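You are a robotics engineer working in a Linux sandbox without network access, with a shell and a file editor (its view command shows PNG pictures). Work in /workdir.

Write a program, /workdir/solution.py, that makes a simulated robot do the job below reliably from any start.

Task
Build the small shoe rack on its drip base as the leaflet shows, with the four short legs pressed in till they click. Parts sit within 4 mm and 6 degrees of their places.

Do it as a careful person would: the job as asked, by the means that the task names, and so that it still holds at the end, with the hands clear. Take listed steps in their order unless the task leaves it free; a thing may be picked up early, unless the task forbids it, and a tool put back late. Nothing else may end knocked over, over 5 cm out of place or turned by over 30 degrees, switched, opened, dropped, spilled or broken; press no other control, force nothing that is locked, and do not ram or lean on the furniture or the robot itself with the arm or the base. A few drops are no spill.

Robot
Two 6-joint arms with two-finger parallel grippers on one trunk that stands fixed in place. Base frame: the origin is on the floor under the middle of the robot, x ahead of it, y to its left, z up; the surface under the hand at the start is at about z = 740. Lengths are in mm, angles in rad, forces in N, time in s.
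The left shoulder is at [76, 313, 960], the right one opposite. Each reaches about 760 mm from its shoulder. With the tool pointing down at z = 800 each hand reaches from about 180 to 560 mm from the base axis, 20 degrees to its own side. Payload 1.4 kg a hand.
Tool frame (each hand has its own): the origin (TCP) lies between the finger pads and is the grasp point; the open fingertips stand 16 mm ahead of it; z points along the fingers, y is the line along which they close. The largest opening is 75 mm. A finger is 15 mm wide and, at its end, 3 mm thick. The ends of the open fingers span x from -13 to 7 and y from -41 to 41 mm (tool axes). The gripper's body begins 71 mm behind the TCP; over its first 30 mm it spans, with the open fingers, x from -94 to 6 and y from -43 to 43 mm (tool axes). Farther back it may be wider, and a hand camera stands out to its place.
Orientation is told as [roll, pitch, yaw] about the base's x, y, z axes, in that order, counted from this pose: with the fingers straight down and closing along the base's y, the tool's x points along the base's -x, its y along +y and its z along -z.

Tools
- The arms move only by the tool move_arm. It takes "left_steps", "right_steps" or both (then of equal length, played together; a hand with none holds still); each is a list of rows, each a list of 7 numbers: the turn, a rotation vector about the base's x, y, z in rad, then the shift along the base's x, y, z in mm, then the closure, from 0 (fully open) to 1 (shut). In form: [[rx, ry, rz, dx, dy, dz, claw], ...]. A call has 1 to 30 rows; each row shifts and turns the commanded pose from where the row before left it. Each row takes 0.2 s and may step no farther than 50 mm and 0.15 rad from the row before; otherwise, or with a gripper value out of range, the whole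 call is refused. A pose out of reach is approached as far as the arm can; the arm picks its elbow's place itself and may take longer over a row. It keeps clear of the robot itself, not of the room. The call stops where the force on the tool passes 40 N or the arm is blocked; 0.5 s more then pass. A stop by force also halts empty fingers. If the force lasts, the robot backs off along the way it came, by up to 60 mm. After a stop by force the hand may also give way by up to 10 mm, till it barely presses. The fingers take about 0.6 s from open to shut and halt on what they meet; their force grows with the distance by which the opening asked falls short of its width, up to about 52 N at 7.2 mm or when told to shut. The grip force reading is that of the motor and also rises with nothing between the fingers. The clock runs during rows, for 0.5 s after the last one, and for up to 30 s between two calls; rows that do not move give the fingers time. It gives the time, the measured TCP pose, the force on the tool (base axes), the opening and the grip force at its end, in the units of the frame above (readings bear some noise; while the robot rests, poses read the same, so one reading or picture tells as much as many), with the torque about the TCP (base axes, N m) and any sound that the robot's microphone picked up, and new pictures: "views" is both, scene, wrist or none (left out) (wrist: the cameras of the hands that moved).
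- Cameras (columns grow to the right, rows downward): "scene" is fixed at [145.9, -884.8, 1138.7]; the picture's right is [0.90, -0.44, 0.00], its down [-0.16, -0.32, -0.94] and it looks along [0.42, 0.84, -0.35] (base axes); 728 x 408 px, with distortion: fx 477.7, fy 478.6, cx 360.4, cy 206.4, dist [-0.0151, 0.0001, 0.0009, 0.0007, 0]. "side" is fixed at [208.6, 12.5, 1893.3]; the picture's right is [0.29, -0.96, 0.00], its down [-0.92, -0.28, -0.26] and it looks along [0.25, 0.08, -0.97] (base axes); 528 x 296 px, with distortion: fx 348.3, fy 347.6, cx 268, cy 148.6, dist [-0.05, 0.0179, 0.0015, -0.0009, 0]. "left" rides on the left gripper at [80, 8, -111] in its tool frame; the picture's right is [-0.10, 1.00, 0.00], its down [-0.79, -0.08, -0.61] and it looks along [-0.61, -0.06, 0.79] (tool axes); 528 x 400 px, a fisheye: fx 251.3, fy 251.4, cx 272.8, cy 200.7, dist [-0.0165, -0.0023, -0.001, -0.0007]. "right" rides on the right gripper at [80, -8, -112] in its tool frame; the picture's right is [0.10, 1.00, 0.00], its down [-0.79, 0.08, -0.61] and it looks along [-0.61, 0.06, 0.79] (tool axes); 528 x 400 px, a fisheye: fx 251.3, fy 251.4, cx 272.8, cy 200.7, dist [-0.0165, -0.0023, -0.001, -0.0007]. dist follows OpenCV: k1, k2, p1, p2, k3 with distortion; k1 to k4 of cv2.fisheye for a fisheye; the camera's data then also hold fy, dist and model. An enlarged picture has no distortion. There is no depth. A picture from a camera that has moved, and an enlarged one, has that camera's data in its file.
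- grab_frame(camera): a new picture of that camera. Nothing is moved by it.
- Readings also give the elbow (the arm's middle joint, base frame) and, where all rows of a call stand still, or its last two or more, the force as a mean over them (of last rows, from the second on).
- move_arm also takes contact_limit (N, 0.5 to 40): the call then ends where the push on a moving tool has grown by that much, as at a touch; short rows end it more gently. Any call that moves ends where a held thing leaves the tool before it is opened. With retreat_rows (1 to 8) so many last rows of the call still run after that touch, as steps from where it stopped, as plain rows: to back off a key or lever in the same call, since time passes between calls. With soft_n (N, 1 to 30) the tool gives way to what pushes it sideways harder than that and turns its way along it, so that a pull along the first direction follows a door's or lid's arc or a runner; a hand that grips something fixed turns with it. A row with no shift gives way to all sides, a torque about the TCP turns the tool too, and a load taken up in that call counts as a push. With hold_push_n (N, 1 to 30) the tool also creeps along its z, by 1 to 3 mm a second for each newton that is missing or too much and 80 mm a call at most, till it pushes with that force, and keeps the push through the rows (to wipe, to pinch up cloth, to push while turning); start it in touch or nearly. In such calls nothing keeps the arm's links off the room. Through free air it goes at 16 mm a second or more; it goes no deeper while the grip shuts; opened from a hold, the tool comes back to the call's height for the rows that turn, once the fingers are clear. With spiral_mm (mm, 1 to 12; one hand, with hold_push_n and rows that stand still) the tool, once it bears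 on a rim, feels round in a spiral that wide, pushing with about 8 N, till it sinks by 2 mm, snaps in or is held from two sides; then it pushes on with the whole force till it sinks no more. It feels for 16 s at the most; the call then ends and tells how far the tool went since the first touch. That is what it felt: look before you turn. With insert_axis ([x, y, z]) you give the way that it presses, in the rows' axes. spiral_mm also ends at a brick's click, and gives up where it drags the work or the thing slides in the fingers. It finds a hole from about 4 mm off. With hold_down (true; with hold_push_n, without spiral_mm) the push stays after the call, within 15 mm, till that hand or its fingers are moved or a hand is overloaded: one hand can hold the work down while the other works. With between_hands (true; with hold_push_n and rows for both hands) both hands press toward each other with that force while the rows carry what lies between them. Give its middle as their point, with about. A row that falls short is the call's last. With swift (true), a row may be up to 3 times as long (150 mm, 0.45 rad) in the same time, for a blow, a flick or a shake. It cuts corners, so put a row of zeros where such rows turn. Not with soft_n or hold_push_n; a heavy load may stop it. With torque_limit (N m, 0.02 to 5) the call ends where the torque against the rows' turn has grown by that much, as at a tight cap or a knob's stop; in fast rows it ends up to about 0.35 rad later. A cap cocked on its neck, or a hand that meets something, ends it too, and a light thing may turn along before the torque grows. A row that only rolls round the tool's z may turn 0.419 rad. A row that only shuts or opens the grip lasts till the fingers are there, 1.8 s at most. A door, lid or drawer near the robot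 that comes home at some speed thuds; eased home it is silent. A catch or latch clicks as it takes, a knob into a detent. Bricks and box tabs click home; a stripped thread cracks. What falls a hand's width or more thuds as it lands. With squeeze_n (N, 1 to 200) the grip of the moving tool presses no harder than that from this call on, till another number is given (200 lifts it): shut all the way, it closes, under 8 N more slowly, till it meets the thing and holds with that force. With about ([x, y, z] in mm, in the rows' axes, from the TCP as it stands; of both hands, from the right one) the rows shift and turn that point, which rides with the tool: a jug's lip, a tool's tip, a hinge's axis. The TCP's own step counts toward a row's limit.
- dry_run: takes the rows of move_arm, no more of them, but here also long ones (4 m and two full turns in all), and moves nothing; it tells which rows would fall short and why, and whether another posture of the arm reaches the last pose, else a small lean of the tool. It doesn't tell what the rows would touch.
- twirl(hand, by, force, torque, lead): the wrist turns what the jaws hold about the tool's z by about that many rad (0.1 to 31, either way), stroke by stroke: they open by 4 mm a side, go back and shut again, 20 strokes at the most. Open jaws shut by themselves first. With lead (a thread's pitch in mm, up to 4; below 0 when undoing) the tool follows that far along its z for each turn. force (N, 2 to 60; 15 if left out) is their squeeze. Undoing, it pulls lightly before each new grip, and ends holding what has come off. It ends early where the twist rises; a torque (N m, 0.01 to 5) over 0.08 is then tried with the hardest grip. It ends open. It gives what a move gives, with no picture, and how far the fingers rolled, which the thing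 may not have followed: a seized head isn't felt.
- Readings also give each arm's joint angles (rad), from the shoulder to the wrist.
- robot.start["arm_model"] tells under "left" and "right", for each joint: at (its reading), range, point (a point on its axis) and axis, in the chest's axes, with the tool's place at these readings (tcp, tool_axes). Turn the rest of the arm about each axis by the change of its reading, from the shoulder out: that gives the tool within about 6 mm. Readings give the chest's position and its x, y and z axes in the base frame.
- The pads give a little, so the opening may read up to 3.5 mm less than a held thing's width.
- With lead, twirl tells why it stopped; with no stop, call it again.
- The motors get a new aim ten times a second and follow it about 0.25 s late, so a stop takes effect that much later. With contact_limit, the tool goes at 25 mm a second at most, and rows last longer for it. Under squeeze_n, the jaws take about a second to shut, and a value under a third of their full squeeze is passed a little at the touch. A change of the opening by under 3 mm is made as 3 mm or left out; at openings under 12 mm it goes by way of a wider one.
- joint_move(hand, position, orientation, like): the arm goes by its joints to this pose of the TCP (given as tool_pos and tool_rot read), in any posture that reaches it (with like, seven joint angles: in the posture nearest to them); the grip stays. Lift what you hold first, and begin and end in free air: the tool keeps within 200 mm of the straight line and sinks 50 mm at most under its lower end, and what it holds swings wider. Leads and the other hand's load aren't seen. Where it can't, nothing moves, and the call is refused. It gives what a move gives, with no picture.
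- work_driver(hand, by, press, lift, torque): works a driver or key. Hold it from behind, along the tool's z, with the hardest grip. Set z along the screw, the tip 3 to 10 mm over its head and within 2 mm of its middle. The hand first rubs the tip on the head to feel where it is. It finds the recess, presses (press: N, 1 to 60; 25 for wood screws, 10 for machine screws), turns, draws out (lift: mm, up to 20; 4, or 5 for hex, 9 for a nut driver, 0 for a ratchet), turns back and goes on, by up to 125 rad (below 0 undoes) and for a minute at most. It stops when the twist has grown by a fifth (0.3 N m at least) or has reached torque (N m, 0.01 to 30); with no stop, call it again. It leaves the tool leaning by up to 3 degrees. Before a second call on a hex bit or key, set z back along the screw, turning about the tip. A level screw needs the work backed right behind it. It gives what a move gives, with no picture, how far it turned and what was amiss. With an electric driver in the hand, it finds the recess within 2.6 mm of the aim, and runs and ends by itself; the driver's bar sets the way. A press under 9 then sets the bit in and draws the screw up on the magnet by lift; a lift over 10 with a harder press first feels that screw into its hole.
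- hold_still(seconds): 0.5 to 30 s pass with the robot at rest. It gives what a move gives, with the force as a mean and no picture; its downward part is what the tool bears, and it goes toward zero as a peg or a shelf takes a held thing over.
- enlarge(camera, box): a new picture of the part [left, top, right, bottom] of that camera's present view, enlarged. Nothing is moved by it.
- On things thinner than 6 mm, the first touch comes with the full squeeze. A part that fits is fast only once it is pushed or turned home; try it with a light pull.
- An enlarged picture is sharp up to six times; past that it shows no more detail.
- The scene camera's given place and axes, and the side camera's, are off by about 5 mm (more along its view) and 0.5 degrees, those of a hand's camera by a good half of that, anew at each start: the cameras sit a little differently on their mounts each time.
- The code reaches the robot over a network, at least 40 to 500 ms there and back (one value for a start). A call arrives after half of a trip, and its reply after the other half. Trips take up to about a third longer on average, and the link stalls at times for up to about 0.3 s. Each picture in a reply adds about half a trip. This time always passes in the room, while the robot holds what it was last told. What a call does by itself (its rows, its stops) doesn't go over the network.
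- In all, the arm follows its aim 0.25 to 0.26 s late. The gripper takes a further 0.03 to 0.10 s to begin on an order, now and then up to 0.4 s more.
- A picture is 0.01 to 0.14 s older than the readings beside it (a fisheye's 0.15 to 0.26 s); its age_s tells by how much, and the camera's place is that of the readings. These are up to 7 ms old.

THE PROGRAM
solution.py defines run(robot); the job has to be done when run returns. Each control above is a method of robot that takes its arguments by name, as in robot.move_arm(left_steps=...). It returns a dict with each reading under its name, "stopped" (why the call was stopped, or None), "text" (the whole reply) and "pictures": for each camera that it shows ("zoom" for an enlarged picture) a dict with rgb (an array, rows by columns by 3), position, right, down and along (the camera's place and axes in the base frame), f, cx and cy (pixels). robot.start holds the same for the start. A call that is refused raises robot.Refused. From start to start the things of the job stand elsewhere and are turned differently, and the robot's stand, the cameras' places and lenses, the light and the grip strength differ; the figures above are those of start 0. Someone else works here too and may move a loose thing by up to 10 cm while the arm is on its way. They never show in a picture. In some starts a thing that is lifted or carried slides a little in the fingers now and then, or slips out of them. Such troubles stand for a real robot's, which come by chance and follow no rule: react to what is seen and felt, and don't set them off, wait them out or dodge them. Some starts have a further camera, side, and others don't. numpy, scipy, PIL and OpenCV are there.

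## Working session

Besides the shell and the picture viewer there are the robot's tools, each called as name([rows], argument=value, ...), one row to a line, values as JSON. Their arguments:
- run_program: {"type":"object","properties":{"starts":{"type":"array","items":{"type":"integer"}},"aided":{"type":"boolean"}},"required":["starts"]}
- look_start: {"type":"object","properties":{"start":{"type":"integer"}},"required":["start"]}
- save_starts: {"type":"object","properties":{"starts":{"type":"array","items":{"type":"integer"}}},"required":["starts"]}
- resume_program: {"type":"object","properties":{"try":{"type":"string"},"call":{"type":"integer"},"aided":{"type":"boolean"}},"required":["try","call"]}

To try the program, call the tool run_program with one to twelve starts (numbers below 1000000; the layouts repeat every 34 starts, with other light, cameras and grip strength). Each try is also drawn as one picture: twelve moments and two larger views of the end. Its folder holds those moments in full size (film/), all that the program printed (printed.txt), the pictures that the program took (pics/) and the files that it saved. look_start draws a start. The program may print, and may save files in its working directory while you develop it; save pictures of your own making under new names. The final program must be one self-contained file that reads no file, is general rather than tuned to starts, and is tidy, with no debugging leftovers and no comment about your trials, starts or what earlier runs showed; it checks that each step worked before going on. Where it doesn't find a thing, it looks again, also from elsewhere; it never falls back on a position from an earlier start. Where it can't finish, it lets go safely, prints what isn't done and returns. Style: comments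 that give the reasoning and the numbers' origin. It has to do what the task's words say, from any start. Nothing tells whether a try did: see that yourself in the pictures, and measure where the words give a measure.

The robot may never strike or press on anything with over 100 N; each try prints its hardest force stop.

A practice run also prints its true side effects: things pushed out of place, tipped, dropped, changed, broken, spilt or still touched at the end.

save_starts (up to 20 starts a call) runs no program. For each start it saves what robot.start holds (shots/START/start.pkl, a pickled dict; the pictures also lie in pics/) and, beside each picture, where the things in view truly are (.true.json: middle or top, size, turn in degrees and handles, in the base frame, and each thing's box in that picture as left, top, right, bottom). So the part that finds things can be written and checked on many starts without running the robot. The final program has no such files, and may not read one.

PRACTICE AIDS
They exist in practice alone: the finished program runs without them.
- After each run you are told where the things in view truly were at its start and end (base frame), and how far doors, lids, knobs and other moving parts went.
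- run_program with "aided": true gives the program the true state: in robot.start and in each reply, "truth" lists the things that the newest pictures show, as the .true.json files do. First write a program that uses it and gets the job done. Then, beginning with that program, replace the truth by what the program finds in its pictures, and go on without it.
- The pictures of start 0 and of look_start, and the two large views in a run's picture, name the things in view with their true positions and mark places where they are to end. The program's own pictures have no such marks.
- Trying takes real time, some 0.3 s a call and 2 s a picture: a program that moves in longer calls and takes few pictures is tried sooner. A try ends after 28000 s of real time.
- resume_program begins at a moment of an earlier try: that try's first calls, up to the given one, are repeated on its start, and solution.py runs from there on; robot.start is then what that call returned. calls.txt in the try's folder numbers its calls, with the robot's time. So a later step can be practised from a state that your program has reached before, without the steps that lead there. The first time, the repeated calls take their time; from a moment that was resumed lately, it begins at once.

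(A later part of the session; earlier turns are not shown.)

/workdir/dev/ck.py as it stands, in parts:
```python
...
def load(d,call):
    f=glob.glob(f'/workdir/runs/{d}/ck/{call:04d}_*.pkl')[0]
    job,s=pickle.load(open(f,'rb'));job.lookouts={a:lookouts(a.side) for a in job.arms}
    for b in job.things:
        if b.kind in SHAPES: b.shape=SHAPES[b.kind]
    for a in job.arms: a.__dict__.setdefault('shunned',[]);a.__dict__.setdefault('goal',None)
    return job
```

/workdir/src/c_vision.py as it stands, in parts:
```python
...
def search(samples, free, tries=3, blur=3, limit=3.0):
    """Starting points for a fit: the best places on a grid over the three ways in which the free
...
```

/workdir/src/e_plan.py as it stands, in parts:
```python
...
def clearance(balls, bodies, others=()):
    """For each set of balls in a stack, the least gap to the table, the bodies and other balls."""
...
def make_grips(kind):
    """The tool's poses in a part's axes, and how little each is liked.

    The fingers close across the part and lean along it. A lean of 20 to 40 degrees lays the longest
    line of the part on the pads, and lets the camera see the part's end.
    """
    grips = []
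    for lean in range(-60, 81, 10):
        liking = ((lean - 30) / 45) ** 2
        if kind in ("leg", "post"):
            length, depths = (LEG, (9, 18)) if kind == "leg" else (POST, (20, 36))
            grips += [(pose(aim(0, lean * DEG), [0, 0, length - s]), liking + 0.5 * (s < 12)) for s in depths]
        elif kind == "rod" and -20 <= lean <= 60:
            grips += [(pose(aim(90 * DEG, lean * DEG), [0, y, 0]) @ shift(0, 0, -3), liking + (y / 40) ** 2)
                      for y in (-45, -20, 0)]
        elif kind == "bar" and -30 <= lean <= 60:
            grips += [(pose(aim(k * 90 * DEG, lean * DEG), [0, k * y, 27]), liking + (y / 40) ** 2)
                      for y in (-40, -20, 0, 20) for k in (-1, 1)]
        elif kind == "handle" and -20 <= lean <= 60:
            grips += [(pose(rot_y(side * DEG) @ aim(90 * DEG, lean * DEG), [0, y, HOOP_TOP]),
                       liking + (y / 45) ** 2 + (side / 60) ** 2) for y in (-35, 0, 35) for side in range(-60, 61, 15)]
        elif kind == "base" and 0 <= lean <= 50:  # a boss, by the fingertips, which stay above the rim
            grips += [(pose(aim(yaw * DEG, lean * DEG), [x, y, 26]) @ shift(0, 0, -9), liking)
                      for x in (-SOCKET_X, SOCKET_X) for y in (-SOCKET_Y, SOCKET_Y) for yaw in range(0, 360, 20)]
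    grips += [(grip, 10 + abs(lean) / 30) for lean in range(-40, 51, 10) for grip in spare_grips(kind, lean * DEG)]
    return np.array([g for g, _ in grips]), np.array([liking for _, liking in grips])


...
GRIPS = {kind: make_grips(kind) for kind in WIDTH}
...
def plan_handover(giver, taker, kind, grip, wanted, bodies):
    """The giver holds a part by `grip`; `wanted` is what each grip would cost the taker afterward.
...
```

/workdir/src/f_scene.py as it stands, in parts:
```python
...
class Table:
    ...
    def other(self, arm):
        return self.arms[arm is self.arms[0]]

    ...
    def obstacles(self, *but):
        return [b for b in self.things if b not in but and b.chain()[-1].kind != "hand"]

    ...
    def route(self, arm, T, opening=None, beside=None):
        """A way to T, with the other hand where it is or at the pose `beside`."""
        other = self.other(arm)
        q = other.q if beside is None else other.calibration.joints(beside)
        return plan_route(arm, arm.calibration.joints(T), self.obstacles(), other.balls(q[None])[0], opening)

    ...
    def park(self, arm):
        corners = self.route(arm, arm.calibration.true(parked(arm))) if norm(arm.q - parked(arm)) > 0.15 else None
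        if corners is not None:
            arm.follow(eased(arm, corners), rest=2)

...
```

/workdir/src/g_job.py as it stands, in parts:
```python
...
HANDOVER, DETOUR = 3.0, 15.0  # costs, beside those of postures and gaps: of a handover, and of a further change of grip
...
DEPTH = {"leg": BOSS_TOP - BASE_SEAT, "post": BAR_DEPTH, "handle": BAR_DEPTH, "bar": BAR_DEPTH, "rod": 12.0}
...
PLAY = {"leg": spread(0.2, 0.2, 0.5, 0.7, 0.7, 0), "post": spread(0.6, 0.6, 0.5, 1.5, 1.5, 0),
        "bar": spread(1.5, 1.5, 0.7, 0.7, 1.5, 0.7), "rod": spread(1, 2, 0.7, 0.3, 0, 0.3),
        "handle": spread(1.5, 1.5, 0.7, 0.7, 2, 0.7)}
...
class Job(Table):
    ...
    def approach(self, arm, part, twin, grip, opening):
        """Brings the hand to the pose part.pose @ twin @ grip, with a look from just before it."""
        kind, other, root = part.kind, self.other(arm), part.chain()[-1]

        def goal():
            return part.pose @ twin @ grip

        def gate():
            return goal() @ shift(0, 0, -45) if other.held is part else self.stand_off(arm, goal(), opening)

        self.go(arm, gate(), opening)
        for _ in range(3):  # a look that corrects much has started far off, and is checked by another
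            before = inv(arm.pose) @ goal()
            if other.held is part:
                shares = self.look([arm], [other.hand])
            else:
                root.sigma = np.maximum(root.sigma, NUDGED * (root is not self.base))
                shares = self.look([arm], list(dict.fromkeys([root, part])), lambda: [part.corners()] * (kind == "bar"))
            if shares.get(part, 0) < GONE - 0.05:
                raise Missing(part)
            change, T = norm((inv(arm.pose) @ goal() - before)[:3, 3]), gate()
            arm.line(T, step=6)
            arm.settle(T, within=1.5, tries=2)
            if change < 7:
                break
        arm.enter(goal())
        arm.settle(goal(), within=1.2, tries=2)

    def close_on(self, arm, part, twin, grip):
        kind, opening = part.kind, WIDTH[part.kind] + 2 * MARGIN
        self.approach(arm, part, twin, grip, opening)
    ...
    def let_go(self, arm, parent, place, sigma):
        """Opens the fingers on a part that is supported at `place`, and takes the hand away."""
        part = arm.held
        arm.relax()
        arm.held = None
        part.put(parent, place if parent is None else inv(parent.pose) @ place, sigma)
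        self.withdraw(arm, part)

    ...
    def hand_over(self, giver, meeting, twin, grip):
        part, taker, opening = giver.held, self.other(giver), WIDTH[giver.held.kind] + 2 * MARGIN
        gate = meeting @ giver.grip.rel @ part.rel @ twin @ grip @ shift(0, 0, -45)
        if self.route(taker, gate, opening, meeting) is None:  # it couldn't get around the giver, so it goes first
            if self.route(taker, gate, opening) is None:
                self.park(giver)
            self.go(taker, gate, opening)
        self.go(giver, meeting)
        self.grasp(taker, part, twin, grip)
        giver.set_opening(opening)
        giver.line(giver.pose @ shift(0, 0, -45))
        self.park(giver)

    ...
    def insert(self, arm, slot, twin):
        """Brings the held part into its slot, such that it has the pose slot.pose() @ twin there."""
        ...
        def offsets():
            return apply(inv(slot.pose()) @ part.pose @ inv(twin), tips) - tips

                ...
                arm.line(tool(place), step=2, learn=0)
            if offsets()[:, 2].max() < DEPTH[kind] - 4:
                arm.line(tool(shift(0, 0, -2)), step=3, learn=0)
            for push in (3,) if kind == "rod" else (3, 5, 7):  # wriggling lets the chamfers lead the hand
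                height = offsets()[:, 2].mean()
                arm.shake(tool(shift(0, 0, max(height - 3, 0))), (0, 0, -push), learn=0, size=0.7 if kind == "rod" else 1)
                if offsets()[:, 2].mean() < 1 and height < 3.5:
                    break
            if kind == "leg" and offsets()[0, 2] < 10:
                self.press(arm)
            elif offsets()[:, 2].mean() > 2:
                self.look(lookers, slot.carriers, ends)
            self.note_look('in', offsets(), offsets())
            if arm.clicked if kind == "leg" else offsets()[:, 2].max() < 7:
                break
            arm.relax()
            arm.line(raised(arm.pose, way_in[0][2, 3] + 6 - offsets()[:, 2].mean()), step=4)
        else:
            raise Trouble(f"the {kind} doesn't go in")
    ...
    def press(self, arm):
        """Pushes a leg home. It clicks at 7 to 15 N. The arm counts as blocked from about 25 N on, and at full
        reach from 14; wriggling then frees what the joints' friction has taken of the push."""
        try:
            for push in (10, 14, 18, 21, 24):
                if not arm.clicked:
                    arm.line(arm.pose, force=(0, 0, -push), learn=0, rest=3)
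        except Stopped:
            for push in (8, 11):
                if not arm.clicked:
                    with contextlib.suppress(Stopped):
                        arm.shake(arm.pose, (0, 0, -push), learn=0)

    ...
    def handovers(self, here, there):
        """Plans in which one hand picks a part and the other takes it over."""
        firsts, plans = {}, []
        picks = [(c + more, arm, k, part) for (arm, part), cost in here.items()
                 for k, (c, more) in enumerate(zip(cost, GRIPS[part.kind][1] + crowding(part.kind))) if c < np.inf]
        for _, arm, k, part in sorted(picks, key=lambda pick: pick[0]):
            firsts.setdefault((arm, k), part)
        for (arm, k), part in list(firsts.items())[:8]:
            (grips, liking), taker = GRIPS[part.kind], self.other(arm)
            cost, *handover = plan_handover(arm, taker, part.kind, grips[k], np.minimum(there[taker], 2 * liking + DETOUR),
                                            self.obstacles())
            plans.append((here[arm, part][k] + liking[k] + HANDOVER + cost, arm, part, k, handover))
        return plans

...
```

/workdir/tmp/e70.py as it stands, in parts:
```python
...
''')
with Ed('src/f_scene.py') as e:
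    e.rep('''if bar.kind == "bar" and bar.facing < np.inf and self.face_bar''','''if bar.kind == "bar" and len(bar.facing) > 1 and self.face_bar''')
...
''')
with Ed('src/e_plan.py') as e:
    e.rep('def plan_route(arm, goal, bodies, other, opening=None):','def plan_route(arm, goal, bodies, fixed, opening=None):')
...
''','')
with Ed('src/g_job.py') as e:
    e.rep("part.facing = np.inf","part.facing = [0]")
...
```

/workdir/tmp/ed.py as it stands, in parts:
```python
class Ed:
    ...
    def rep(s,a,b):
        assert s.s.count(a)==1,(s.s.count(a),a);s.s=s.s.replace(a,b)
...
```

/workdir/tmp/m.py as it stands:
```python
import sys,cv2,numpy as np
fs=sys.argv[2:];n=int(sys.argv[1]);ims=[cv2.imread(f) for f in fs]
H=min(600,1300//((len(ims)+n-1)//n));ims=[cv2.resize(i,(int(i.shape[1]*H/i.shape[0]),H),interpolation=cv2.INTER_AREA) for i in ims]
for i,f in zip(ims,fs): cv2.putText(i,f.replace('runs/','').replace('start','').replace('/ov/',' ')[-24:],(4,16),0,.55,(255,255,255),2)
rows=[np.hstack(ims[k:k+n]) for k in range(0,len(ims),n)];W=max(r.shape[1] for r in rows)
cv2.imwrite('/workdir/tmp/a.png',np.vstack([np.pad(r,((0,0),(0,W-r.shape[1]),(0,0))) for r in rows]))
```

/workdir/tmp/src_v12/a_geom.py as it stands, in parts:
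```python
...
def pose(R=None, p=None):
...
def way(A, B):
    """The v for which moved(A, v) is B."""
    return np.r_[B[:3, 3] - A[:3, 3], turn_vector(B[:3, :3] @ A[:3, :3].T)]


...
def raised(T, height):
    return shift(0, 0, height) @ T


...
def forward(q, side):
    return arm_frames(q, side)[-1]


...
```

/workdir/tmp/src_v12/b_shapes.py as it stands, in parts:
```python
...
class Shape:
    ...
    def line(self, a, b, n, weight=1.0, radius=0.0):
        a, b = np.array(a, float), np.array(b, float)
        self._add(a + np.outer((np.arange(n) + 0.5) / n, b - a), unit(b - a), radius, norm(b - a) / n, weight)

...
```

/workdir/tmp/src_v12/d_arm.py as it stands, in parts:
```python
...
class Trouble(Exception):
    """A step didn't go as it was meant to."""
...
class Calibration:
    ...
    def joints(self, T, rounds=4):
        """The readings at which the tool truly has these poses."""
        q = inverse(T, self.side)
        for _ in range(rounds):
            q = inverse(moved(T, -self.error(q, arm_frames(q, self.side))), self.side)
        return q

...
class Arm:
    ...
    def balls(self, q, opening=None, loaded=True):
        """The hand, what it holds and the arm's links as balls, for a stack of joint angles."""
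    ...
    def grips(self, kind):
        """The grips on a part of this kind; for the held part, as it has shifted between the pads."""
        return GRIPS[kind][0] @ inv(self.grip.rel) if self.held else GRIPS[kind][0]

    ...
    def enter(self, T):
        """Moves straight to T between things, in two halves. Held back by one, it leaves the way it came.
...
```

View /workdir/tmp/a.png

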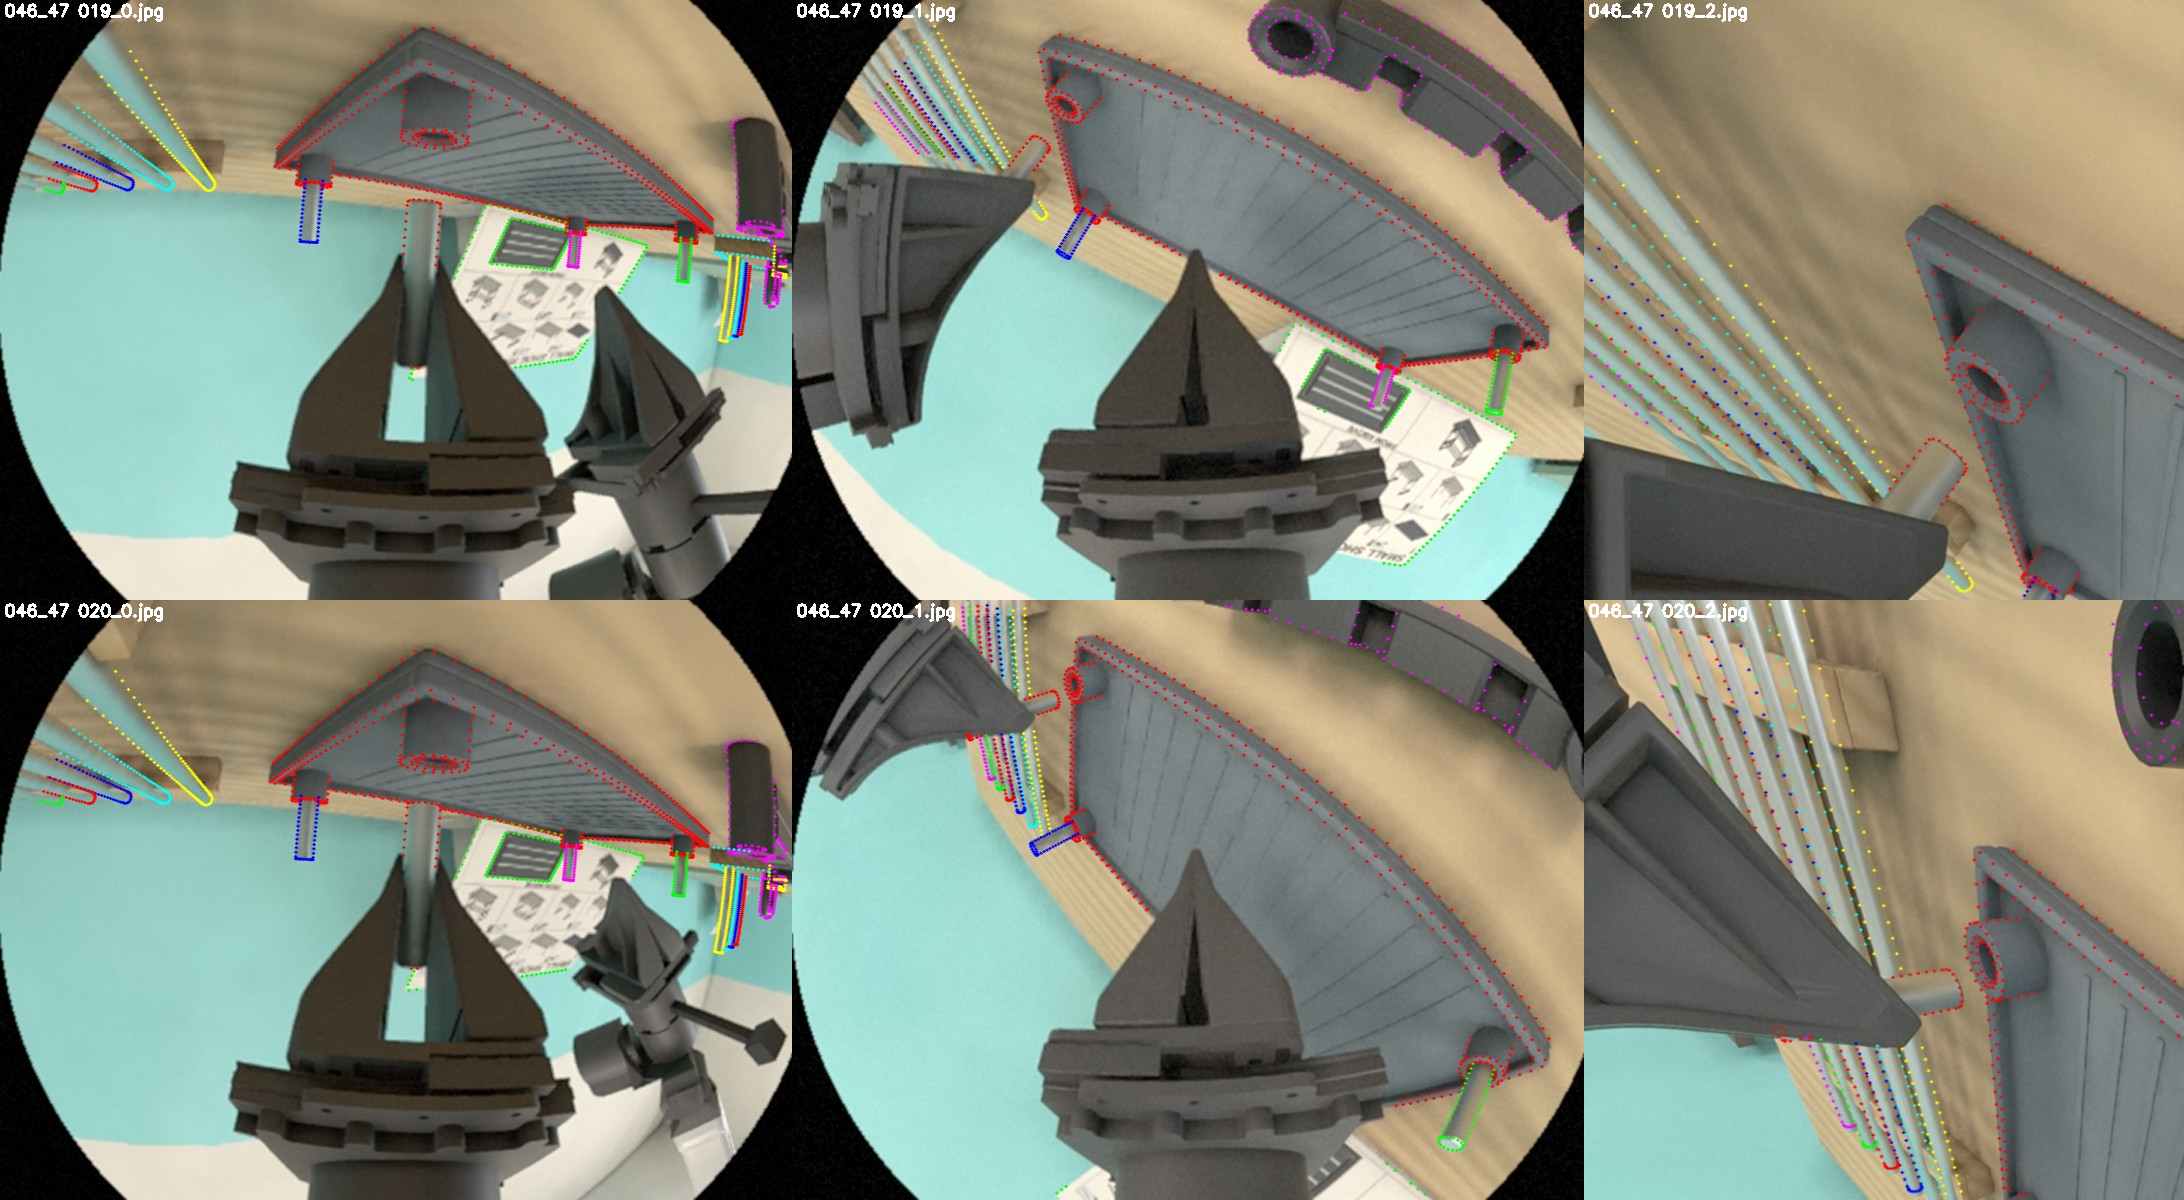

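```bash
cd /workdir && sed -n 500,578p runs/046_start47/printed.txt | grep -v "find hand fit\|CHECKP" | cut -c1-330; python3 - <<'E'
import re,glob,numpy as np
H=[]
for f in sorted(glob.glob('runs/0[2-4]*_start*/printed.txt')):
    L=open(f).read().split('\n');z=None
    for i,l in enumerate(L):
        if l.endswith('(0, 0, -10)'):
            m=re.search(r'line \w \[\S+ \S+ (\S+)\]',l);z=float(m.group(1))-748
            ok=any('snap' in x for x in L[i-1:i+12]);H.append((z,ok,f[5:16]))
H.sort();print(len(H));print([(round(z),ok,f) for z,ok,f in H[:24]]);print([(round(z),f) for z,ok,f in H if not ok])
E
```

```text
    [245] relax r [4.8 2.2 8.2 -0.1 -1.3 0.2] bias [0.9 0.8 1.8 0.1 -0.1 -0.1] F [-3. -2.  9.]
    [246] line r [456.2 -176.1 813.3] err [-3.9 -0.2 -3.5 -0.0 0.8 -0.1] F [ 0. -0. -2.] 
Trying anew: the leg doesn't go in.
    [247] relax l [-0.6 1.8 -1.5 0.2 -0.0 0.4] bias [-0.4 -1.0 3.5 0.3 0.1 0.1] F [-2.  1. -1.]
    [248] relax r [-0.0 0.1 -0.3 -0.0 -0.0 -0.0] bias [3.0 1.2 3.9 0.2 -0.5 -0.3] F [ 0.  0. -1.]
== leg cost 5.8 right [ 0.  0. 42.] z[ 0.87  0.   -0.5 ] HANDOVER [500.   0. 900.] z[ 0.84  0.22 -0.5 ] [ 0.  0. 51.] z[ 0.77  0.   -0.64]
   [251] !! REFUSED joint_move it found no way there; nothing moved
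    [252] relax r [41.2 -33.2 19.3 0.2 -4.0 -6.7] bias [3.0 1.2 3.9 0.2 -0.5 -0.3] F [-2. -0.  0.]
Trying anew: the right arm fell short.
    [253] relax l [2.1 1.0 0.6 0.1 -0.1 0.4] bias [-0.4 -1.0 3.5 0.3 0.1 0.1] F [ 2. -1.  1.]
    [254] relax r [0.6 0.2 0.8 -0.4 0.6 -0.0] bias [3.0 1.2 3.9 0.2 -0.5 -0.3] F [-3. -1. -0.]
== leg cost 6.1 right [ 0.  0. 42.] z[ 0.87  0.   -0.5 ] HANDOVER [420.   0. 900.] z[ 0.84  0.48 -0.26] [ 0.  0. 51.] z[ 0.87  0.   -0.5 ]
   [255] !! stopped in row 24 (left hand): the force on the tool passed its limit at 40 N (the readings are from after the stop) (hand on the other arm); the commanded pose is now the measured one
Trying anew: the right arm was stopped: stopped in row 24 (left hand): the force on the tool passed its limit at 40 N (the readings are from after the stop) (hand on the other arm); the commanded pose is now the measured one.
   [256] !! REFUSED joint_move it found no way there; nothing moved
    [257] relax l [-4.8 4.6 -4.4 1.2 1.1 -0.4] bias [-0.4 -1.0 3.5 0.3 0.1 0.1] F [-2.  1.  1.]
   [258] !! REFUSED joint_move it found no way there; nothing moved
    [259] relax r [0.4 -0.4 0.1 0.2 0.2 0.2] bias [0.0 0.0 0.0 0.0 0.0 0.0] F [-2.  0. -1.]
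== leg cost 6.1 right [ 0.  0. 42.] z[ 0.87  0.   -0.5 ] HANDOVER [500.   0. 900.] z[ 0.43  0.25 -0.87] [ 0.  0. 51.] z[ 0.87  0.   -0.5 ]
    [261] go r [500.0 0.0 900.0] err [2.0 0.2 2.7 0.4 -0.8 -0.0] q [ 0.53  0.55  1.56  0.41 -0.01 -1.85] t 578.3
    [262] open l 26 -> 26.0 [0.8 -0.5 0.8 0.1 -0.2 0.1]
    [265] relax l [-1.3 -2.0 3.1 -0.4 -0.2 -0.4] bias [-0.4 -1.0 3.5 0.3 0.1 0.1] F [ 0. -0.  3.]
Trying anew: the left arm fell short.
    [266] relax l [-1.6 -0.9 1.3 0.0 0.2 -0.2] bias [-0.4 -1.0 3.5 0.3 0.1 0.1] F [-3.  1.  1.]
   [267] !! REFUSED joint_move it found no way there; nothing moved
    [268] relax r [2.9 -10.5 -14.8 -3.9 0.2 -1.3] bias [-1.1 -0.1 -1.8 0.5 -0.1 -0.0] F [ 2. -1. -3.]
== leg cost 7.4 right [ 0.  0. 42.] z[ 0.87  0.   -0.5 ] HANDOVER [500.   0. 900.] z[ 0.    0.87 -0.5 ] [ 0.  0. 51.] z[ 0.64  0.   -0.77]
    [269] go r [500.0 0.0 900.0] err [1.0 1.2 -0.7 -0.0 0.6 -0.4] q [ 0.32  0.93  1.2   0.46  0.96 -0.87] t 598.3
    [269] open l 26 -> 26.0 [0.0 0.0 0.0 0.0 0.0 0.0]
    [271] open l 26 -> 26.0 [0.0 0.0 0.0 0.0 0.0 0.0]
    [271] go l [469.8 58.0 901.6] err [-0.9 -1.5 1.6 0.4 0.1 0.3] q [-0.32  0.65  2.42 -1.41 -0.92 -1.92] t 608.9
      find hand wide [480.  67.] 18 hit 178/352 worst 0.52
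      find bar 0.62 [408.   7.] -179 hit 15/76 worst 0.20
      find bar 0.43 [406. -31.] 172 hit 13/54 worst 0.25
      find bar 0.39 [405. -64.] -14 hit 10/49 worst 0.20
  [272] look27 x1 l[1.7 2.4 2.6 -0.2 -0.2 0.9] hand:-1.00[-1.0 -0.1 1.4 -0.0 -0.0 0.0] base:0.73[0.3 -5.6 0.0 0.0 0.0 -0.9] held 0.72[-9.8 0.2 -3.4 -0.1 -0.0 0.1] 1.4s
    [273] line l [470.7 59.0 900.6] err [-1.3 -1.1 2.5 0.1 -0.4 -0.1] F [-1.  0.  0.] 
    [274] shake l [470.7 59.0 900.6] err [0.7 0.1 0.8 -0.0 0.3 0.1] F [ 0. -0. -0.] ()
    [275] line l [477.7 37.7 898.8] err [0.7 0.4 0.1 0.3 0.2 -0.1] F [-0. -0.  1.] 
    [276] line l [484.0 16.2 896.3] err [-0.2 0.0 -2.8 0.3 0.4 0.1] F [-2.  0.  2.] 
    [277] open l 0 -> 16.3 [0.4 -0.4 0.4 -0.2 0.2 0.0]
    [278] open l 26 -> 26.3 [-0.0 -0.1 -0.3 -0.1 0.2 -0.0]
Trying anew: the fingers missed the leg.
   [279] !! REFUSED joint_move it found no way there; nothing moved
    [280] relax l [0.6 1.0 2.2 -0.3 -0.3 0.1] bias [-0.1 0.3 2.0 -0.4 -0.0 0.3] F [ 0. -0.  1.]
   [281] !! REFUSED joint_move it found no way there; nothing moved
    [282] relax r [-1.0 -1.2 1.7 0.1 -0.0 -0.1] bias [-1.7 -0.8 -1.4 0.5 -0.1 -0.5] F [-2. -1. -1.]
== leg cost 6.8 right [ 0.  0. 42.] z[ 0.87  0.   -0.5 ] HANDOVER [500.   0. 900.] z[ 0.48  0.84 -0.26] [ 0.  0. 51.] z[ 0.64  0.   -0.77]
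    [283] go r [500.0 0.0 900.0] err [0.5 1.5 -0.5 0.0 -0.4 -0.0] q [ 0.35  0.71  2.01 -0.9   0.65 -1.65] t 635.1
    [283] open l 26 -> 26.3 [0.0 0.0 0.0 0.0 0.0 0.0]
    [285] open l 26 -> 26.3 [0.0 0.0 0.0 0.0 0.0 0.0]
    [285] go l [452.4 40.0 913.9] err [-0.5 0.2 -0.8 0.6 0.8 -0.2] q [-0.56  0.38  2.53 -1.1   0.16  1.8 ] t 645.4
  [286] look28 x1 l[1.6 0.3 1.4 0.1 0.1 0.4] hand:-1.00[-0.5 1.9 1.7 -0.0 0.1 -0.0] base:0.82[0.4 -0.4 0.0 0.0 0.0 -0.2] held 0.78[-9.8 0.2 -3.4 -0.1 -0.0 0.1] 0.6s
    [287] line l [454.2 41.2 915.2] err [-1.3 -0.8 1.0 0.1 0.1 -0.3] F [-0.  0.  2.] 
    [288] shake l [454.2 41.2 915.2] err [1.5 1.1 0.8 0.1 -0.1 0.2] F [-0. -0.  1.] ()
    [289] shake l [454.2 41.2 915.2] err [1.2 -0.1 0.5 0.0 -0.1 -0.0] F [ 1. -0.  0.] ()
    [290] line l [474.5 32.5 909.0] err [-0.0 -0.6 0.2 -0.1 0.0 0.1] F [-1.  1.  1.] 
    [291] line l [493.6 23.9 902.3] err [-1.1 -0.0 0.3 -0.1 0.0 0.1] F [-2.  0.  1.] 
    [292] open l 0 -> 17.9 [0.3 -0.3 -0.8 0.1 -0.0 -0.3]
    [293] open l 26 -> 25.9 [0.1 -0.0 -0.1 -0.0 0.0 -0.0]
Trying anew: the fingers missed the leg.
   [294] !! REFUSED joint_move it found no way there; nothing moved
    [295] relax l [-1.0 -1.1 -0.7 0.0 0.2 -0.1] bias [-0.5 0.4 0.6 0.1 0.1 0.1] F [-0. -1. -1.]
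   [296] !! REFUSED joint_move it found no way there; nothing moved
    [297] relax r [-2.2 -2.3 -1.3 -0.2 0.1 -0.2] bias [-1.9 -1.7 -1.2 0.7 -0.1 -0.3] F [-1. -0. -0.]
117
[(32, False, '046_start47'), (32, False, '046_start47'), (32, False, '046_start47'), (32, False, '046_start47'), (33, False, '046_start47'), (33, False, '046_start47'), (34, True, '036_start48'), (35, True, '046_start44'), (36, True, '024_start15'), (38, True, '045_start30'), (38, True, '024_start25'), (38, True, '046_start47'), (39, True, '034_start43'), (40, True, '024_start7/'), (40, True, '046_start16'), (40, True, '046_start53'), (40, True, '046_start41'), (40, True, '025_start59'), (40, True, '046_start14'), (40, True, '024_start7/'), (40, True, '025_start43'), (40, True, '026_start3/'), (40, True, '026_start59'), (40, True, '034_start19')]
[(32, '046_start47'), (32, '046_start47'), (32, '046_start47'), (32, '046_start47'), (33, '046_start47'), (33, '046_start47'), (48, '036_start13'), (48, '036_start13'), (49, '036_start13'), (51, '026_start3/'), (52, '024_start25')]
```

```bash
cd /workdir && export OMP_NUM_THREADS=1 OPENBLAS_NUM_THREADS=1; ls runs/046_start47/ck | sed -n 10,24p | tr '\n' ' '; cat > tmp/t72.py <<'E'
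import sys;sys.path.insert(0,'/workdir/dev')
from ck import *
for call in (248,252,254,255,259,265,268):
    job=load('046_start47',call);L,R=job.arms
    a,b=L.balls(L.q[None])[0],R.balls(R.q[None])[0]
    D=cdist(a[:,:3],b[:,:3])-a[:,3:]-b[:,3];i,j=np.unravel_index(D.argmin(),D.shape)
    print(call,'gap',D.min().round(1),i,len(a),j,len(b),a[i].round(0),b[j].round(0),'L',L.q.round(2),L.pose[:3,3].round(0),'R',R.q.round(2),R.pose[:3,3].round(0),'goal',None if R.goal is None else R.goal.round(2),None if L.goal is None else L.goal.round(2))
    print('   calib err L',way(forward(L.q,'left'),L.pose).round(3),'R',way(forward(R.q,'right'),R.pose).round(3))
E
python3 tmp/t72.py; sed -n '/^def hand_balls/,/^class\|^def [a-gi-z]/p' src/b_shapes.py | head -60; grep -n "_BALLS\b" src/b_shapes.py src/a_geom.py
```

```text
0201_458.0.pkl 0246_543.4.pkl 0248_544.9.pkl 0252_554.7.pkl 0254_556.3.pkl 0255_562.7.pkl 0259_565.2.pkl 0265_590.5.pkl 0268_592.5.pkl 0278_625.8.pkl 0282_628.2.pkl 0293_664.6.pkl 0297_667.0.pkl 0347_776.0.pkl 0350_779.7.pkl 248 gap 69.8 56 79 52 84 [366. -65. 923.  19.] [ 396. -168.  911.   19.] L [-0.81  0.52  1.92 -0.08  0.03  1.29] [383. -84. 840.] R [ 0.2   0.46  2.61 -1.1   0.36  0.26] [ 452. -176.  810.] goal None None
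   calib err L [ -5.87  14.64 -17.51   0.04   0.09   0.01] R [ -3.19  -5.88 -16.91  -0.02   0.06   0.03]
252 gap 17.5 68 79 66 84 [ 389.  -28. 1026.   39.] [ 432. -115.  999.   44.] L [-0.81  0.52  1.92 -0.08  0.03  1.29] [383. -84. 840.] R [ 0.48  0.5   1.97 -0.52 -0.43 -1.77] [584. -69. 934.] goal [ 0.63  0.44  2.11 -0.49 -0.32 -1.79] None
   calib err L [ -5.87  14.64 -17.51   0.04   0.09   0.01] R [ -1.44  -4.65 -23.88  -0.05   0.06   0.02]
254 gap 16.9 68 79 66 84 [ 390.  -27. 1026.   39.] [ 433. -114. 1001.   44.] L [-0.81  0.52  1.92 -0.08  0.03  1.29] [385. -83. 841.] R [ 0.48  0.49  1.96 -0.49 -0.44 -1.77] [585. -68. 935.] goal None None
   calib err L [ -5.89  14.6  -17.56   0.04   0.09   0.01] R [ -1.63  -4.79 -23.81  -0.05   0.06   0.02]
255 gap -13.2 56 79 58 84 [368. -65. 924.  19.] [392. -71. 920.  19.] L [-0.81  0.52  1.92 -0.08  0.03  1.29] [385. -83. 841.] R [ 0.54  0.38  2.46 -0.88 -0.17 -1.06] [450. -60. 857.] goal [ 0.68  0.35  2.51 -1.09 -0.16 -1.12] None
   calib err L [ -5.89  14.6  -17.56   0.04   0.09   0.01] R [ -4.57  -7.08 -21.44  -0.05   0.05   0.02]
259 gap -9.5 53 79 58 84 [393. -44. 926.  19.] [392. -72. 920.  19.] L [-0.8   0.52  1.93 -0.05  0.03  1.28] [380. -78. 836.] R [ 0.53  0.38  2.46 -0.88 -0.16 -1.06] [451. -60. 857.] goal None None
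   calib err L [ -6.16  14.81 -17.03   0.04   0.09   0.01] R [ -4.6   -7.07 -21.41  -0.05   0.05   0.02]
265 gap -15.5 43 79 63 84 [ 404.   55. 1013.   13.] [ 419.   51. 1015.   18.] L [-0.56  0.27  1.67  0.55 -0.42  1.51] [ 393.  -28. 1004.] R [ 0.53  0.55  1.56  0.41 -0.01 -1.85] [502.   0. 903.] goal [ 0.53  0.56  1.56  0.43 -0.01 -1.85] [-0.21  0.94  1.03  1.13 -0.85  1.78]
   calib err L [ -5.9   10.1  -12.31   0.03   0.1    0.01] R [-10.3  -10.27 -15.66  -0.04   0.06   0.01]
268 gap -5.4 49 79 63 84 [ 416.   70. 1010.   13.] [424.  50. 996.  18.] L [-0.56  0.27  1.66  0.56 -0.42  1.51] [ 391.  -29. 1006.] R [ 0.53  0.58  1.56  0.43 -0.07 -1.84] [505. -10. 888.] goal None None
   calib err L [ -5.88  10.12 -12.24   0.03   0.1    0.01] R [-10.82 -10.41 -15.43  -0.04   0.06   0.01]
def hand_balls(opening):
    """The fingers, the gripper's body, the camera on its stick and the wrist as balls: x, y, z, radius."""
    balls = []
    for z in (13.5, 8, 2, -5, -13, -22, -33, -45, -56):
        back, front, thick = finger_sections(z)
        r = max(thick / 2, 3.0)
        for x in np.linspace(back + r, front - r, 2 if z > 0 else 3):
            balls += [[x, k * (opening + thick) / 2, z, r] for k in (-1, 1)]
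    balls += [[-78, k * (opening / 2 + 14), -60, 13] for k in (-1, 1)]
    balls += [[x, y, -80, 19] for x in (-78, -44, -10) for y in (-32, 0, 32)]
    balls += [[x, 0, -122, 8] for x in (10, 30, 50, 66)] + [[87, k * 5, -120, 18] for k in (-1, 1)]
    return np.array(balls + [[-44, 0, -122, 38], [-44, 0, -166, 44]], float)


UPPER_ARM_BALLS = np.array([[0, 0, 0, 55], [0, 0, 70, 42], [0, 0, 130, 42], [0, 0, 195, 42]], float)
FOREARM_BALLS = np.array([[0, 0, 0, 52], [60, 0, 55, 42], [120, 0, 60, 40], [180, 0, 60, 40], [245, 0, 60, 50]], float)
WRIST_BALLS = np.array([[46, 0, -74, 38], [78, 0, -74, 39], [42, 0, -30, 36]], float)  # the motor that stands out there
LINKS = len(UPPER_ARM_BALLS) + len(FOREARM_BALLS) + len(WRIST_BALLS)
SHAPES = {"base": base_shape(), "bar": bar_shape(), "leg": peg_shape(LEG), "post": peg_shape(POST),
          "rod": rod_shape(), "handle": handle_shape(), "holder": holder_shape(), "card": card_shape(),
          "rack": block_shape(([-180, -95, 0], [180, 95, 280])),  # the room that it takes up in the end
          "leaflet": block_shape(([-20, -110, 0], [185, 310, 5])),  # the foot on which the card leans back
          # the rods' rest: two notched cross-bars on a spine, with y along the rods
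          "rest": block_shape(([-116, 98, 0], [116, 122, 19]), ([-116, -122, 0], [116, -98, 19]),
                              ([-12, -110, 0], [12, 110, 8]))}
WIDTH = {"base": 24.0, "bar": 22.0, "leg": 12.0, "post": 12.0, "rod": 10.0, "handle": 14.6}  # where they are gripped
src/b_shapes.py:285:UPPER_ARM_BALLS = np.array([[0, 0, 0, 55], [0, 0, 70, 42], [0, 0, 130, 42], [0, 0, 195, 42]], float)
src/b_shapes.py:286:FOREARM_BALLS = np.array([[0, 0, 0, 52], [60, 0, 55, 42], [120, 0, 60, 40], [180, 0, 60, 40], [245, 0, 60, 50]], float)
src/b_shapes.py:287:WRIST_BALLS = np.array([[46, 0, -74, 38], [78, 0, -74, 39], [42, 0, -30, 36]], float)  # the motor that stands out there
src/b_shapes.py:288:LINKS = len(UPPER_ARM_BALLS) + len(FOREARM_BALLS) + len(WRIST_BALLS)
```

```bash
cd /workdir && python3 - <<'E'
import sys;sys.path.insert(0,'/workdir/tmp')
from ed import Ed
with Ed('src/e_plan.py') as e:
    e.rep('(LEG, (9, 18))','(LEG, (9, 16))')
with Ed('src/f_scene.py') as e:
    e.rep('''        """A way to T, with the other hand where it is or at the pose `beside`."""
''','''        """A way to T, with the other hand where it is or at the pose `beside`. That arm gets 15 mm more room,
        since the robot leaves a way that brings its arms nearer than about that."""
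''')
    e.rep("other.balls(q[None])[0], opening)","other.balls(q[None])[0] + [0, 0, 0, 15], opening)")
with Ed('src/g_job.py') as e:
    e.rep('''            if change < 7:
                break
        arm.enter(goal())
''','''            if change < 7:
                break
        fingers = arm.balls(arm.calibration.joints(goal()[None]))
        if other.held is part and clearance(fingers, [], other.balls(other.q[None], loaded=False)[0])[0] < 1:
            raise Trouble(f"the {kind} has shifted, and leaves no room for the second hand")
        arm.enter(goal())
''')
    e.rep('''        if self.route(taker, gate, opening, meeting) is None:''','''        self.park(taker)
        if self.route(taker, gate, opening, meeting) is None:''')
    e.rep('''            cost, *handover = plan_handover(arm, taker, part.kind, grips[k], np.minimum(there[taker], 2 * liking + DETOUR),
                                            self.obstacles())
''','''            wanted = np.minimum(there[taker], 2 * liking + DETOUR)
            cost, *handover = plan_handover(arm, taker, part.kind, arm.grips(part.kind)[k], wanted, self.obstacles())
''')
    e.rep('''            (grips, liking), taker = GRIPS[part.kind], self.other(arm)
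''','''            liking, taker = GRIPS[part.kind][1], self.other(arm)
''')
    e.rep('''            if kind == "leg" and offsets()[0, 2] < 10:
                self.press(arm)
''','''            if kind == "leg" and offsets()[0, 2] < 10 and not arm.clicked:
                if arm.pose[2, 3] - slot.z - offsets()[0, 2] < DEPTH[kind] + 17:  # the fingers would press on the boss
                    self.let_go(arm, self.base, slot.pose(), PLAY[kind])
                    raise Trouble("the leg has to be taken nearer to its top")
                self.press(arm)
''')
    e.rep('''            elif offsets()[:, 2].mean() > 2:''','''            elif kind != "leg" and offsets()[:, 2].mean() > 2:''')
    e.rep('''        try:
            for push in (10, 14, 18, 21, 24):
                if not arm.clicked:
                    arm.line(arm.pose, force=(0, 0, -push), learn=0, rest=3)
''','''        start = arm.pose
        try:
            for push in (10, 14, 18, 21, 24):
                if not arm.clicked:
                    arm.line(raised(start, arm.pose[2, 3] - start[2, 3]), force=(0, 0, -push), learn=0, rest=3)
''')
E
grep -n "kind != \"leg\" and offsets" -B8 -A6 src/g_job.py; sed -n 808,850p runs/046_start41/printed.txt | head -0; for s in 41 44 51; do n=$(grep -n "Trying anew" runs/046_start$s/printed.txt | head -1 | cut -d: -f1); sed -n $((n-22)),$((n+1))p runs/046_start$s/printed.txt | grep -v "find hand fit\|CHECKP" | cut -c1-220; echo; done
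```

```text
226-                arm.shake(tool(shift(0, 0, max(height - 3, 0))), (0, 0, -push), learn=0, size=0.7 if kind == "rod" else 1)
227-                if offsets()[:, 2].mean() < 1 and height < 3.5:
228-                    break
229-            if kind == "leg" and offsets()[0, 2] < 10 and not arm.clicked:
230-                if arm.pose[2, 3] - slot.z - offsets()[0, 2] < DEPTH[kind] + 17:  # the fingers would press on the boss
231-                    self.let_go(arm, self.base, slot.pose(), PLAY[kind])
232-                    raise Trouble("the leg has to be taken nearer to its top")
233-                self.press(arm)
234:            elif kind != "leg" and offsets()[:, 2].mean() > 2:
235-                self.look(lookers, slot.carriers, ends)
236-            self.note_look('in', offsets(), offsets())
237-            if arm.clicked if kind == "leg" else offsets()[:, 2].max() < 7:
238-                break
239-            arm.relax()
240-            arm.line(raised(arm.pose, way_in[0][2, 3] + 6 - offsets()[:, 2].mean()), step=4)
    [311] open l 0 -> 0.0 [0.0 0.0 0.0 0.0 0.0 0.0]
    [311] go l [608.3 231.0 896.8] err [4.8 -0.4 2.2 -0.4 -0.7 0.3] q [-0.23  0.82  1.07  0.69  0.43  0.44] t 777.6
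  [314] look36 x3 r[-0.4 0.9 0.4 0.1 -0.1 0.1] l[0.0 -0.2 -0.1 -0.0 0.0 -0.0] bar:0.78[-0.1 0.9 -0.0 -0.1 0.3 0.2] bar:-1.00[0.1 0.0 0.0 -0.0 -0.0 -0.1] base:0.71[-0.1 0.2 0.0 0.0 0.0 -0.1] held 0.80[0.7 0.0 1.7 0.2 0.3 
    * rod [ 0.6 -1.9 35.4] [ 0.  -2.2 20.9] -> [ 0.6 -4.3 35.7] [ 1.  -4.7 20.4]
    [315] line r [585.1 39.6 848.0] err [-0.3 0.2 1.4 -0.4 -0.0 -0.0] F [ 0.  1. -0.] 
    [316] line r [585.1 39.6 831.5] err [0.7 1.4 5.4 0.2 -0.4 0.3] F [0. 0. 0.] 
    [317] line r [584.4 32.2 831.5] err [-0.1 2.8 0.4 0.2 -0.1 0.3] F [ 1.  2. -2.] 
    [318] line r [584.5 32.8 824.1] err [0.2 1.1 4.9 0.8 -0.6 0.2] F [-2. -1.  0.] 
    [319] shake r [584.7 34.8 826.1] err [-1.0 -0.9 -3.5 0.7 0.3 -0.2] F [1. 0. 0.] ((0, 0, -3),)
  [321] look37 x2 r[0.8 -0.2 0.2 -0.0 -0.2 -0.1] l[-0.7 -0.3 -1.1 -0.1 0.2 -0.1] bar:0.77[-0.2 -0.4 -0.0 -0.0 -0.0 -0.0] bar:-1.00[0.3 0.2 0.0 -0.0 -0.0 -0.1] base:0.80[-0.3 -0.1 0.0 0.0 0.0 -0.1] held 0.88[1.1 0.1 2.9 0
    * in [-4.   1.3  2.1] [1.8 1.2 1.5]
    [322] relax r [0.3 -0.1 0.9 0.0 -0.0 0.1] bias [2.8 1.8 8.1 1.0 -0.6 -0.1] F [ 2.  1. -2.]
    [323] open r 24 -> 24.0 [-0.1 -0.1 -0.6 -0.0 0.1 -0.0]
    [324] line r [552.7 11.5 832.9] err [2.8 1.1 3.5 0.3 -0.2 0.1] F [2. 1. 0.] 
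  [326] look38 x2 r[-0.0 -0.3 -1.0 -0.0 -0.1 0.0] l[0.0 -0.1 -0.4 -0.0 0.1 -0.0] bar:0.76[-0.2 0.2 0.1 0.1 -0.1 -0.0] bar:-1.00[0.2 -0.4 0.0 0.0 0.0 0.0] rod:0.67[-0.9 1.8 2.6 1.1 0.0 0.1] base:0.65[-0.2 0.3 0.0 0.0 0.0 
    * PLACED rod 0.67 [-0.4  2.1 -0.2] [-0.7  2.   5.5]
Trying anew: the rod doesn't sit in its place.

    [260] open l 0 -> 0.0 [0.0 0.0 0.0 0.0 0.0 0.0]
    [261] open l 0 -> 0.0 [0.0 0.0 0.0 0.0 0.0 0.0]
    [261] go l [531.1 137.8 928.6] err [-0.4 0.1 -1.5 0.0 0.7 -0.1] q [-0.23  0.41  1.72  0.29 -0.24  0.01] t 728.3
  [264] look31 x3 r[-0.8 1.0 0.3 0.1 -0.1 0.1] l[-1.2 -1.0 -0.1 0.0 -0.1 -0.0] bar:0.75[1.2 0.6 -0.6 -0.0 -1.2 -0.2] bar:0.89[0.2 0.5 -0.0 0.1 -1.9 -0.1] base:0.68[0.1 0.2 0.0 0.0 0.0 -0.1] held 0.74[2.9 0.0 1.5 0.0 0.3 
    * rod [ 0.7 -3.3 38.4] [-0.5 -3.6 24.8] -> [ 1.8 -5.5 38.3] [-1.4 -5.8 23.5]
    [265] line r [534.1 -32.0 848.8] err [0.4 0.5 1.5 0.5 -0.2 -0.2] F [-0. -1.  1.] 
    [266] shake r [534.1 -32.0 848.8] err [-0.1 -0.4 -0.6 -0.3 0.1 -0.1] F [ 0.  1. -0.] ()
    [267] line r [534.1 -32.0 832.3] err [-0.3 -0.4 1.6 0.1 -0.0 0.1] F [-0.  0.  0.] 
    [268] line r [533.2 -39.4 832.3] err [-0.0 0.9 -0.6 0.1 0.2 0.3] F [ 1.  2. -2.] 
    [269] line r [533.2 -38.8 824.8] err [0.4 0.9 2.3 0.3 0.0 0.4] F [-2. -1.  1.] 
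    [270] line r [533.5 -36.8 818.8] err [0.8 -0.6 1.0 0.0 -0.1 0.2] F [-1. -1.  0.] 
    [271] shake r [533.5 -36.8 820.8] err [0.3 -0.6 -1.8 0.2 -0.0 0.1] F [1. 1. 1.] ((0, 0, -3),)
    * in [-0.   0.6 -1.2] [-0.7  0.6 -2.5]
    [272] relax r [1.2 -0.8 0.9 0.0 -0.2 -0.1] bias [2.7 1.0 5.4 0.7 -0.4 -0.1] F [-0. -0. -1.]
    [273] open r 24 -> 23.9 [-0.2 0.3 -0.2 0.0 0.1 0.1]
    [274] line r [513.3 -51.6 839.1] err [0.3 -0.1 1.8 -0.0 0.0 -0.0] F [ 2.  1. -1.] 
  [276] look32 x2 r[0.1 0.3 -0.5 -0.0 0.0 0.1] l[-1.0 -0.6 -1.7 -0.0 0.4 -0.4] bar:0.74[-0.5 -0.1 0.1 -0.1 -0.1 -0.2] bar:-1.00[0.5 -0.4 -0.1 0.0 0.1 -0.1] rod:0.56[-0.8 0.2 2.6 0.5 0.0 -0.0] base:0.73[-0.3 0.0 0.0 0.0 0
    * PLACED rod 0.56 [-0.9  0.7  1.1] [-0.4  0.7  4. ]
Trying anew: the rod doesn't sit in its place.

    [499] shake r [597.3 25.5 988.6] err [-0.9 1.2 5.0 0.3 -0.2 0.2] F [-1. -1. -1.] ()
    [499] open l 0 -> 0.0 [0.0 0.0 0.0 0.0 0.0 0.0]
    [500] open l 0 -> 0.0 [0.0 0.0 0.0 0.0 0.0 0.0]
    [500] go l [601.8 152.0 1041.3] err [2.9 -0.2 2.1 -0.0 -0.5 -0.3] q [-0.09  0.67  0.96  0.71 -0.75 -0.54] t 1254.8
  [503] look58 x3 r[0.2 -0.5 -0.0 -0.1 0.0 -0.1] l[0.3 -1.3 1.0 0.2 -0.0 0.0] bar:0.79[-0.1 0.7 0.1 -0.0 -0.3 -0.1] bar:0.73[0.3 0.6 -0.1 -0.1 1.9 -0.4] base:0.69[0.1 0.0 0.0 0.0 0.0 -0.1] held 0.82[2.4 -0.1 0.9 0.1 0.4 
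    * rod [-0.5 -3.6 46.4] [-1.4 -4.  31.5] -> [ 1.7 -3.9 45.7] [-3.9 -4.3 33.2]
    [504] line r [597.7 25.4 982.1] err [0.7 -0.7 2.0 0.3 -0.2 0.1] F [1. 1. 0.] 
    [505] shake r [597.7 25.4 982.1] err [-0.0 0.1 -2.6 -0.2 0.4 0.1] F [2. 1. 0.] ()
    [506] shake r [597.7 25.4 982.1] err [-0.1 -0.0 -3.0 -0.5 0.2 -0.1] F [-1. -1. -1.] ()
    [507] shake r [597.7 25.4 982.1] err [-0.2 -0.0 -2.6 -0.2 0.2 0.2] F [ 0. -1. -0.] ()
    [508] line r [597.7 25.4 965.6] err [0.4 -0.3 -0.9 0.0 -0.1 0.0] F [ 2.  0. -0.] 
    [509] line r [597.8 32.9 965.6] err [0.2 -1.3 6.8 0.3 -0.7 -0.2] F [-2. -3. -1.] 
    [510] line r [597.8 32.2 958.1] err [2.2 1.5 6.4 0.9 -0.8 -0.0] F [3. 2. 0.] 
    [511] shake r [597.8 30.2 961.5] err [1.2 3.9 -0.4 1.5 -0.1 -0.1] F [1. 1. 1.] ((0, 0, -3),)
  [513] look59 x2 r[0.1 0.4 0.2 0.1 -0.0 0.0] l[0.5 -0.5 0.7 -0.1 -0.2 -0.3] bar:-1.00[0.3 -0.4 -0.1 0.0 0.3 0.1] bar:0.72[-0.3 -0.8 -0.0 -0.0 -1.0 0.2] base:0.76[0.1 0.1 0.0 0.0 0.0 0.1] held 0.83[-0.3 -0.1 1.5 0.1 0.0 
    * in [0.7 6.4 2.7] [ 1.   6.3 12.9]
    [514] relax r [-0.5 -0.9 1.1 -0.0 0.4 0.0] bias [1.7 0.5 10.1 1.3 -0.5 -0.0] F [-1. -1. -0.]
    [515] line r [598.5 33.7 987.5] err [0.3 0.6 1.2 -0.2 0.2 0.0] F [-0.  0. -1.] 
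Trying anew: the rod doesn't go in.
```

```bash
cd /workdir && n=$(grep -n "slipped" runs/046_start54/printed.txt | head -1 | cut -d: -f1); sed -n $((n-8)),$((n+6))p runs/046_start54/printed.txt | cut -c1-200; ls runs/046_start54/hunt | head -5; grep -n "note_hunt" -A22 dev/hooks.py | cut -c1-220; python3 tmp/m.py 2 runs/046_start54/hunt/0[0-3].jpg runs/046_start54/hunt/0[6-7].jpg
```

```text
    [310] line r [443.4 -104.4 887.3] err [-1.2 -0.5 -0.5 -0.0 0.2 -0.0] F [0. 0. 1.] 
    [311] line r [441.3 -86.6 874.0] err [0.2 0.2 0.5 -0.1 0.2 -0.1] F [ 0. -1.  0.] 
    [312] open r 0 -> 10.8 [-0.6 -0.2 -1.0 0.0 -0.1 -0.1]
    [313] open l 26 -> 25.4 [-1.2 0.7 1.8 0.1 0.1 -0.4]
    [314] line l [387.9 30.5 909.6] err [0.7 -1.0 2.0 -0.4 -0.3 -0.0] F [-0. -1. -1.] 
CHECKPOINT call 315 t 742.0 pics 71 cpu 91
== post cost 0.3 right [  0.   0. 110.] z[ 0.77  0.   -0.64] 
   [316] !! heard: thud | stopped in row 10 (right hand): the held thing left the tool; the commanded pose is now the measured one
Trying anew: the post slipped out of the fingers.
CHECKPOINT call 316 t 744.6 pics 71 cpu 92
    [317] relax l [0.7 -0.7 -0.1 -0.1 -0.0 -0.1] bias [0.3 1.1 0.3 0.2 0.0 0.2] F [ 1. -1.  0.]
    [318] relax r [-0.7 1.5 -0.8 0.0 0.3 0.1] bias [0.0 0.0 0.0 0.0 0.0 0.0] F [-0.  0.  0.]
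    [318] open r 0 -> 0.0 [0.0 0.0 0.0 0.0 0.0 0.0]
    [319] open r 0 -> 0.0 [0.0 0.0 0.0 0.0 0.0 0.0]
    [319] go r [525.3 -209.8 1072.1] err [0.2 0.2 -1.6 -0.0 0.1 0.2] q [ 0.38  0.51  0.96  1.15 -0.38  0.73] t 752.8
00.jpg
01.jpg
02.jpg
03.jpg
04.jpg
109:Table.note_hunt=_nh
110-Job.note_inspect=lambda self,found:print('INSPECT',*[f"{b.kind[0]}{h/max(t,1e-6):.2f}/{t:.0f}" for b,(h,t) in found.items()],flush=True)
111-Table.note_face=lambda self,bar,w:print('      FACE',bar.parent.kind if bar.parent else None,np.round(w),flush=True)
```

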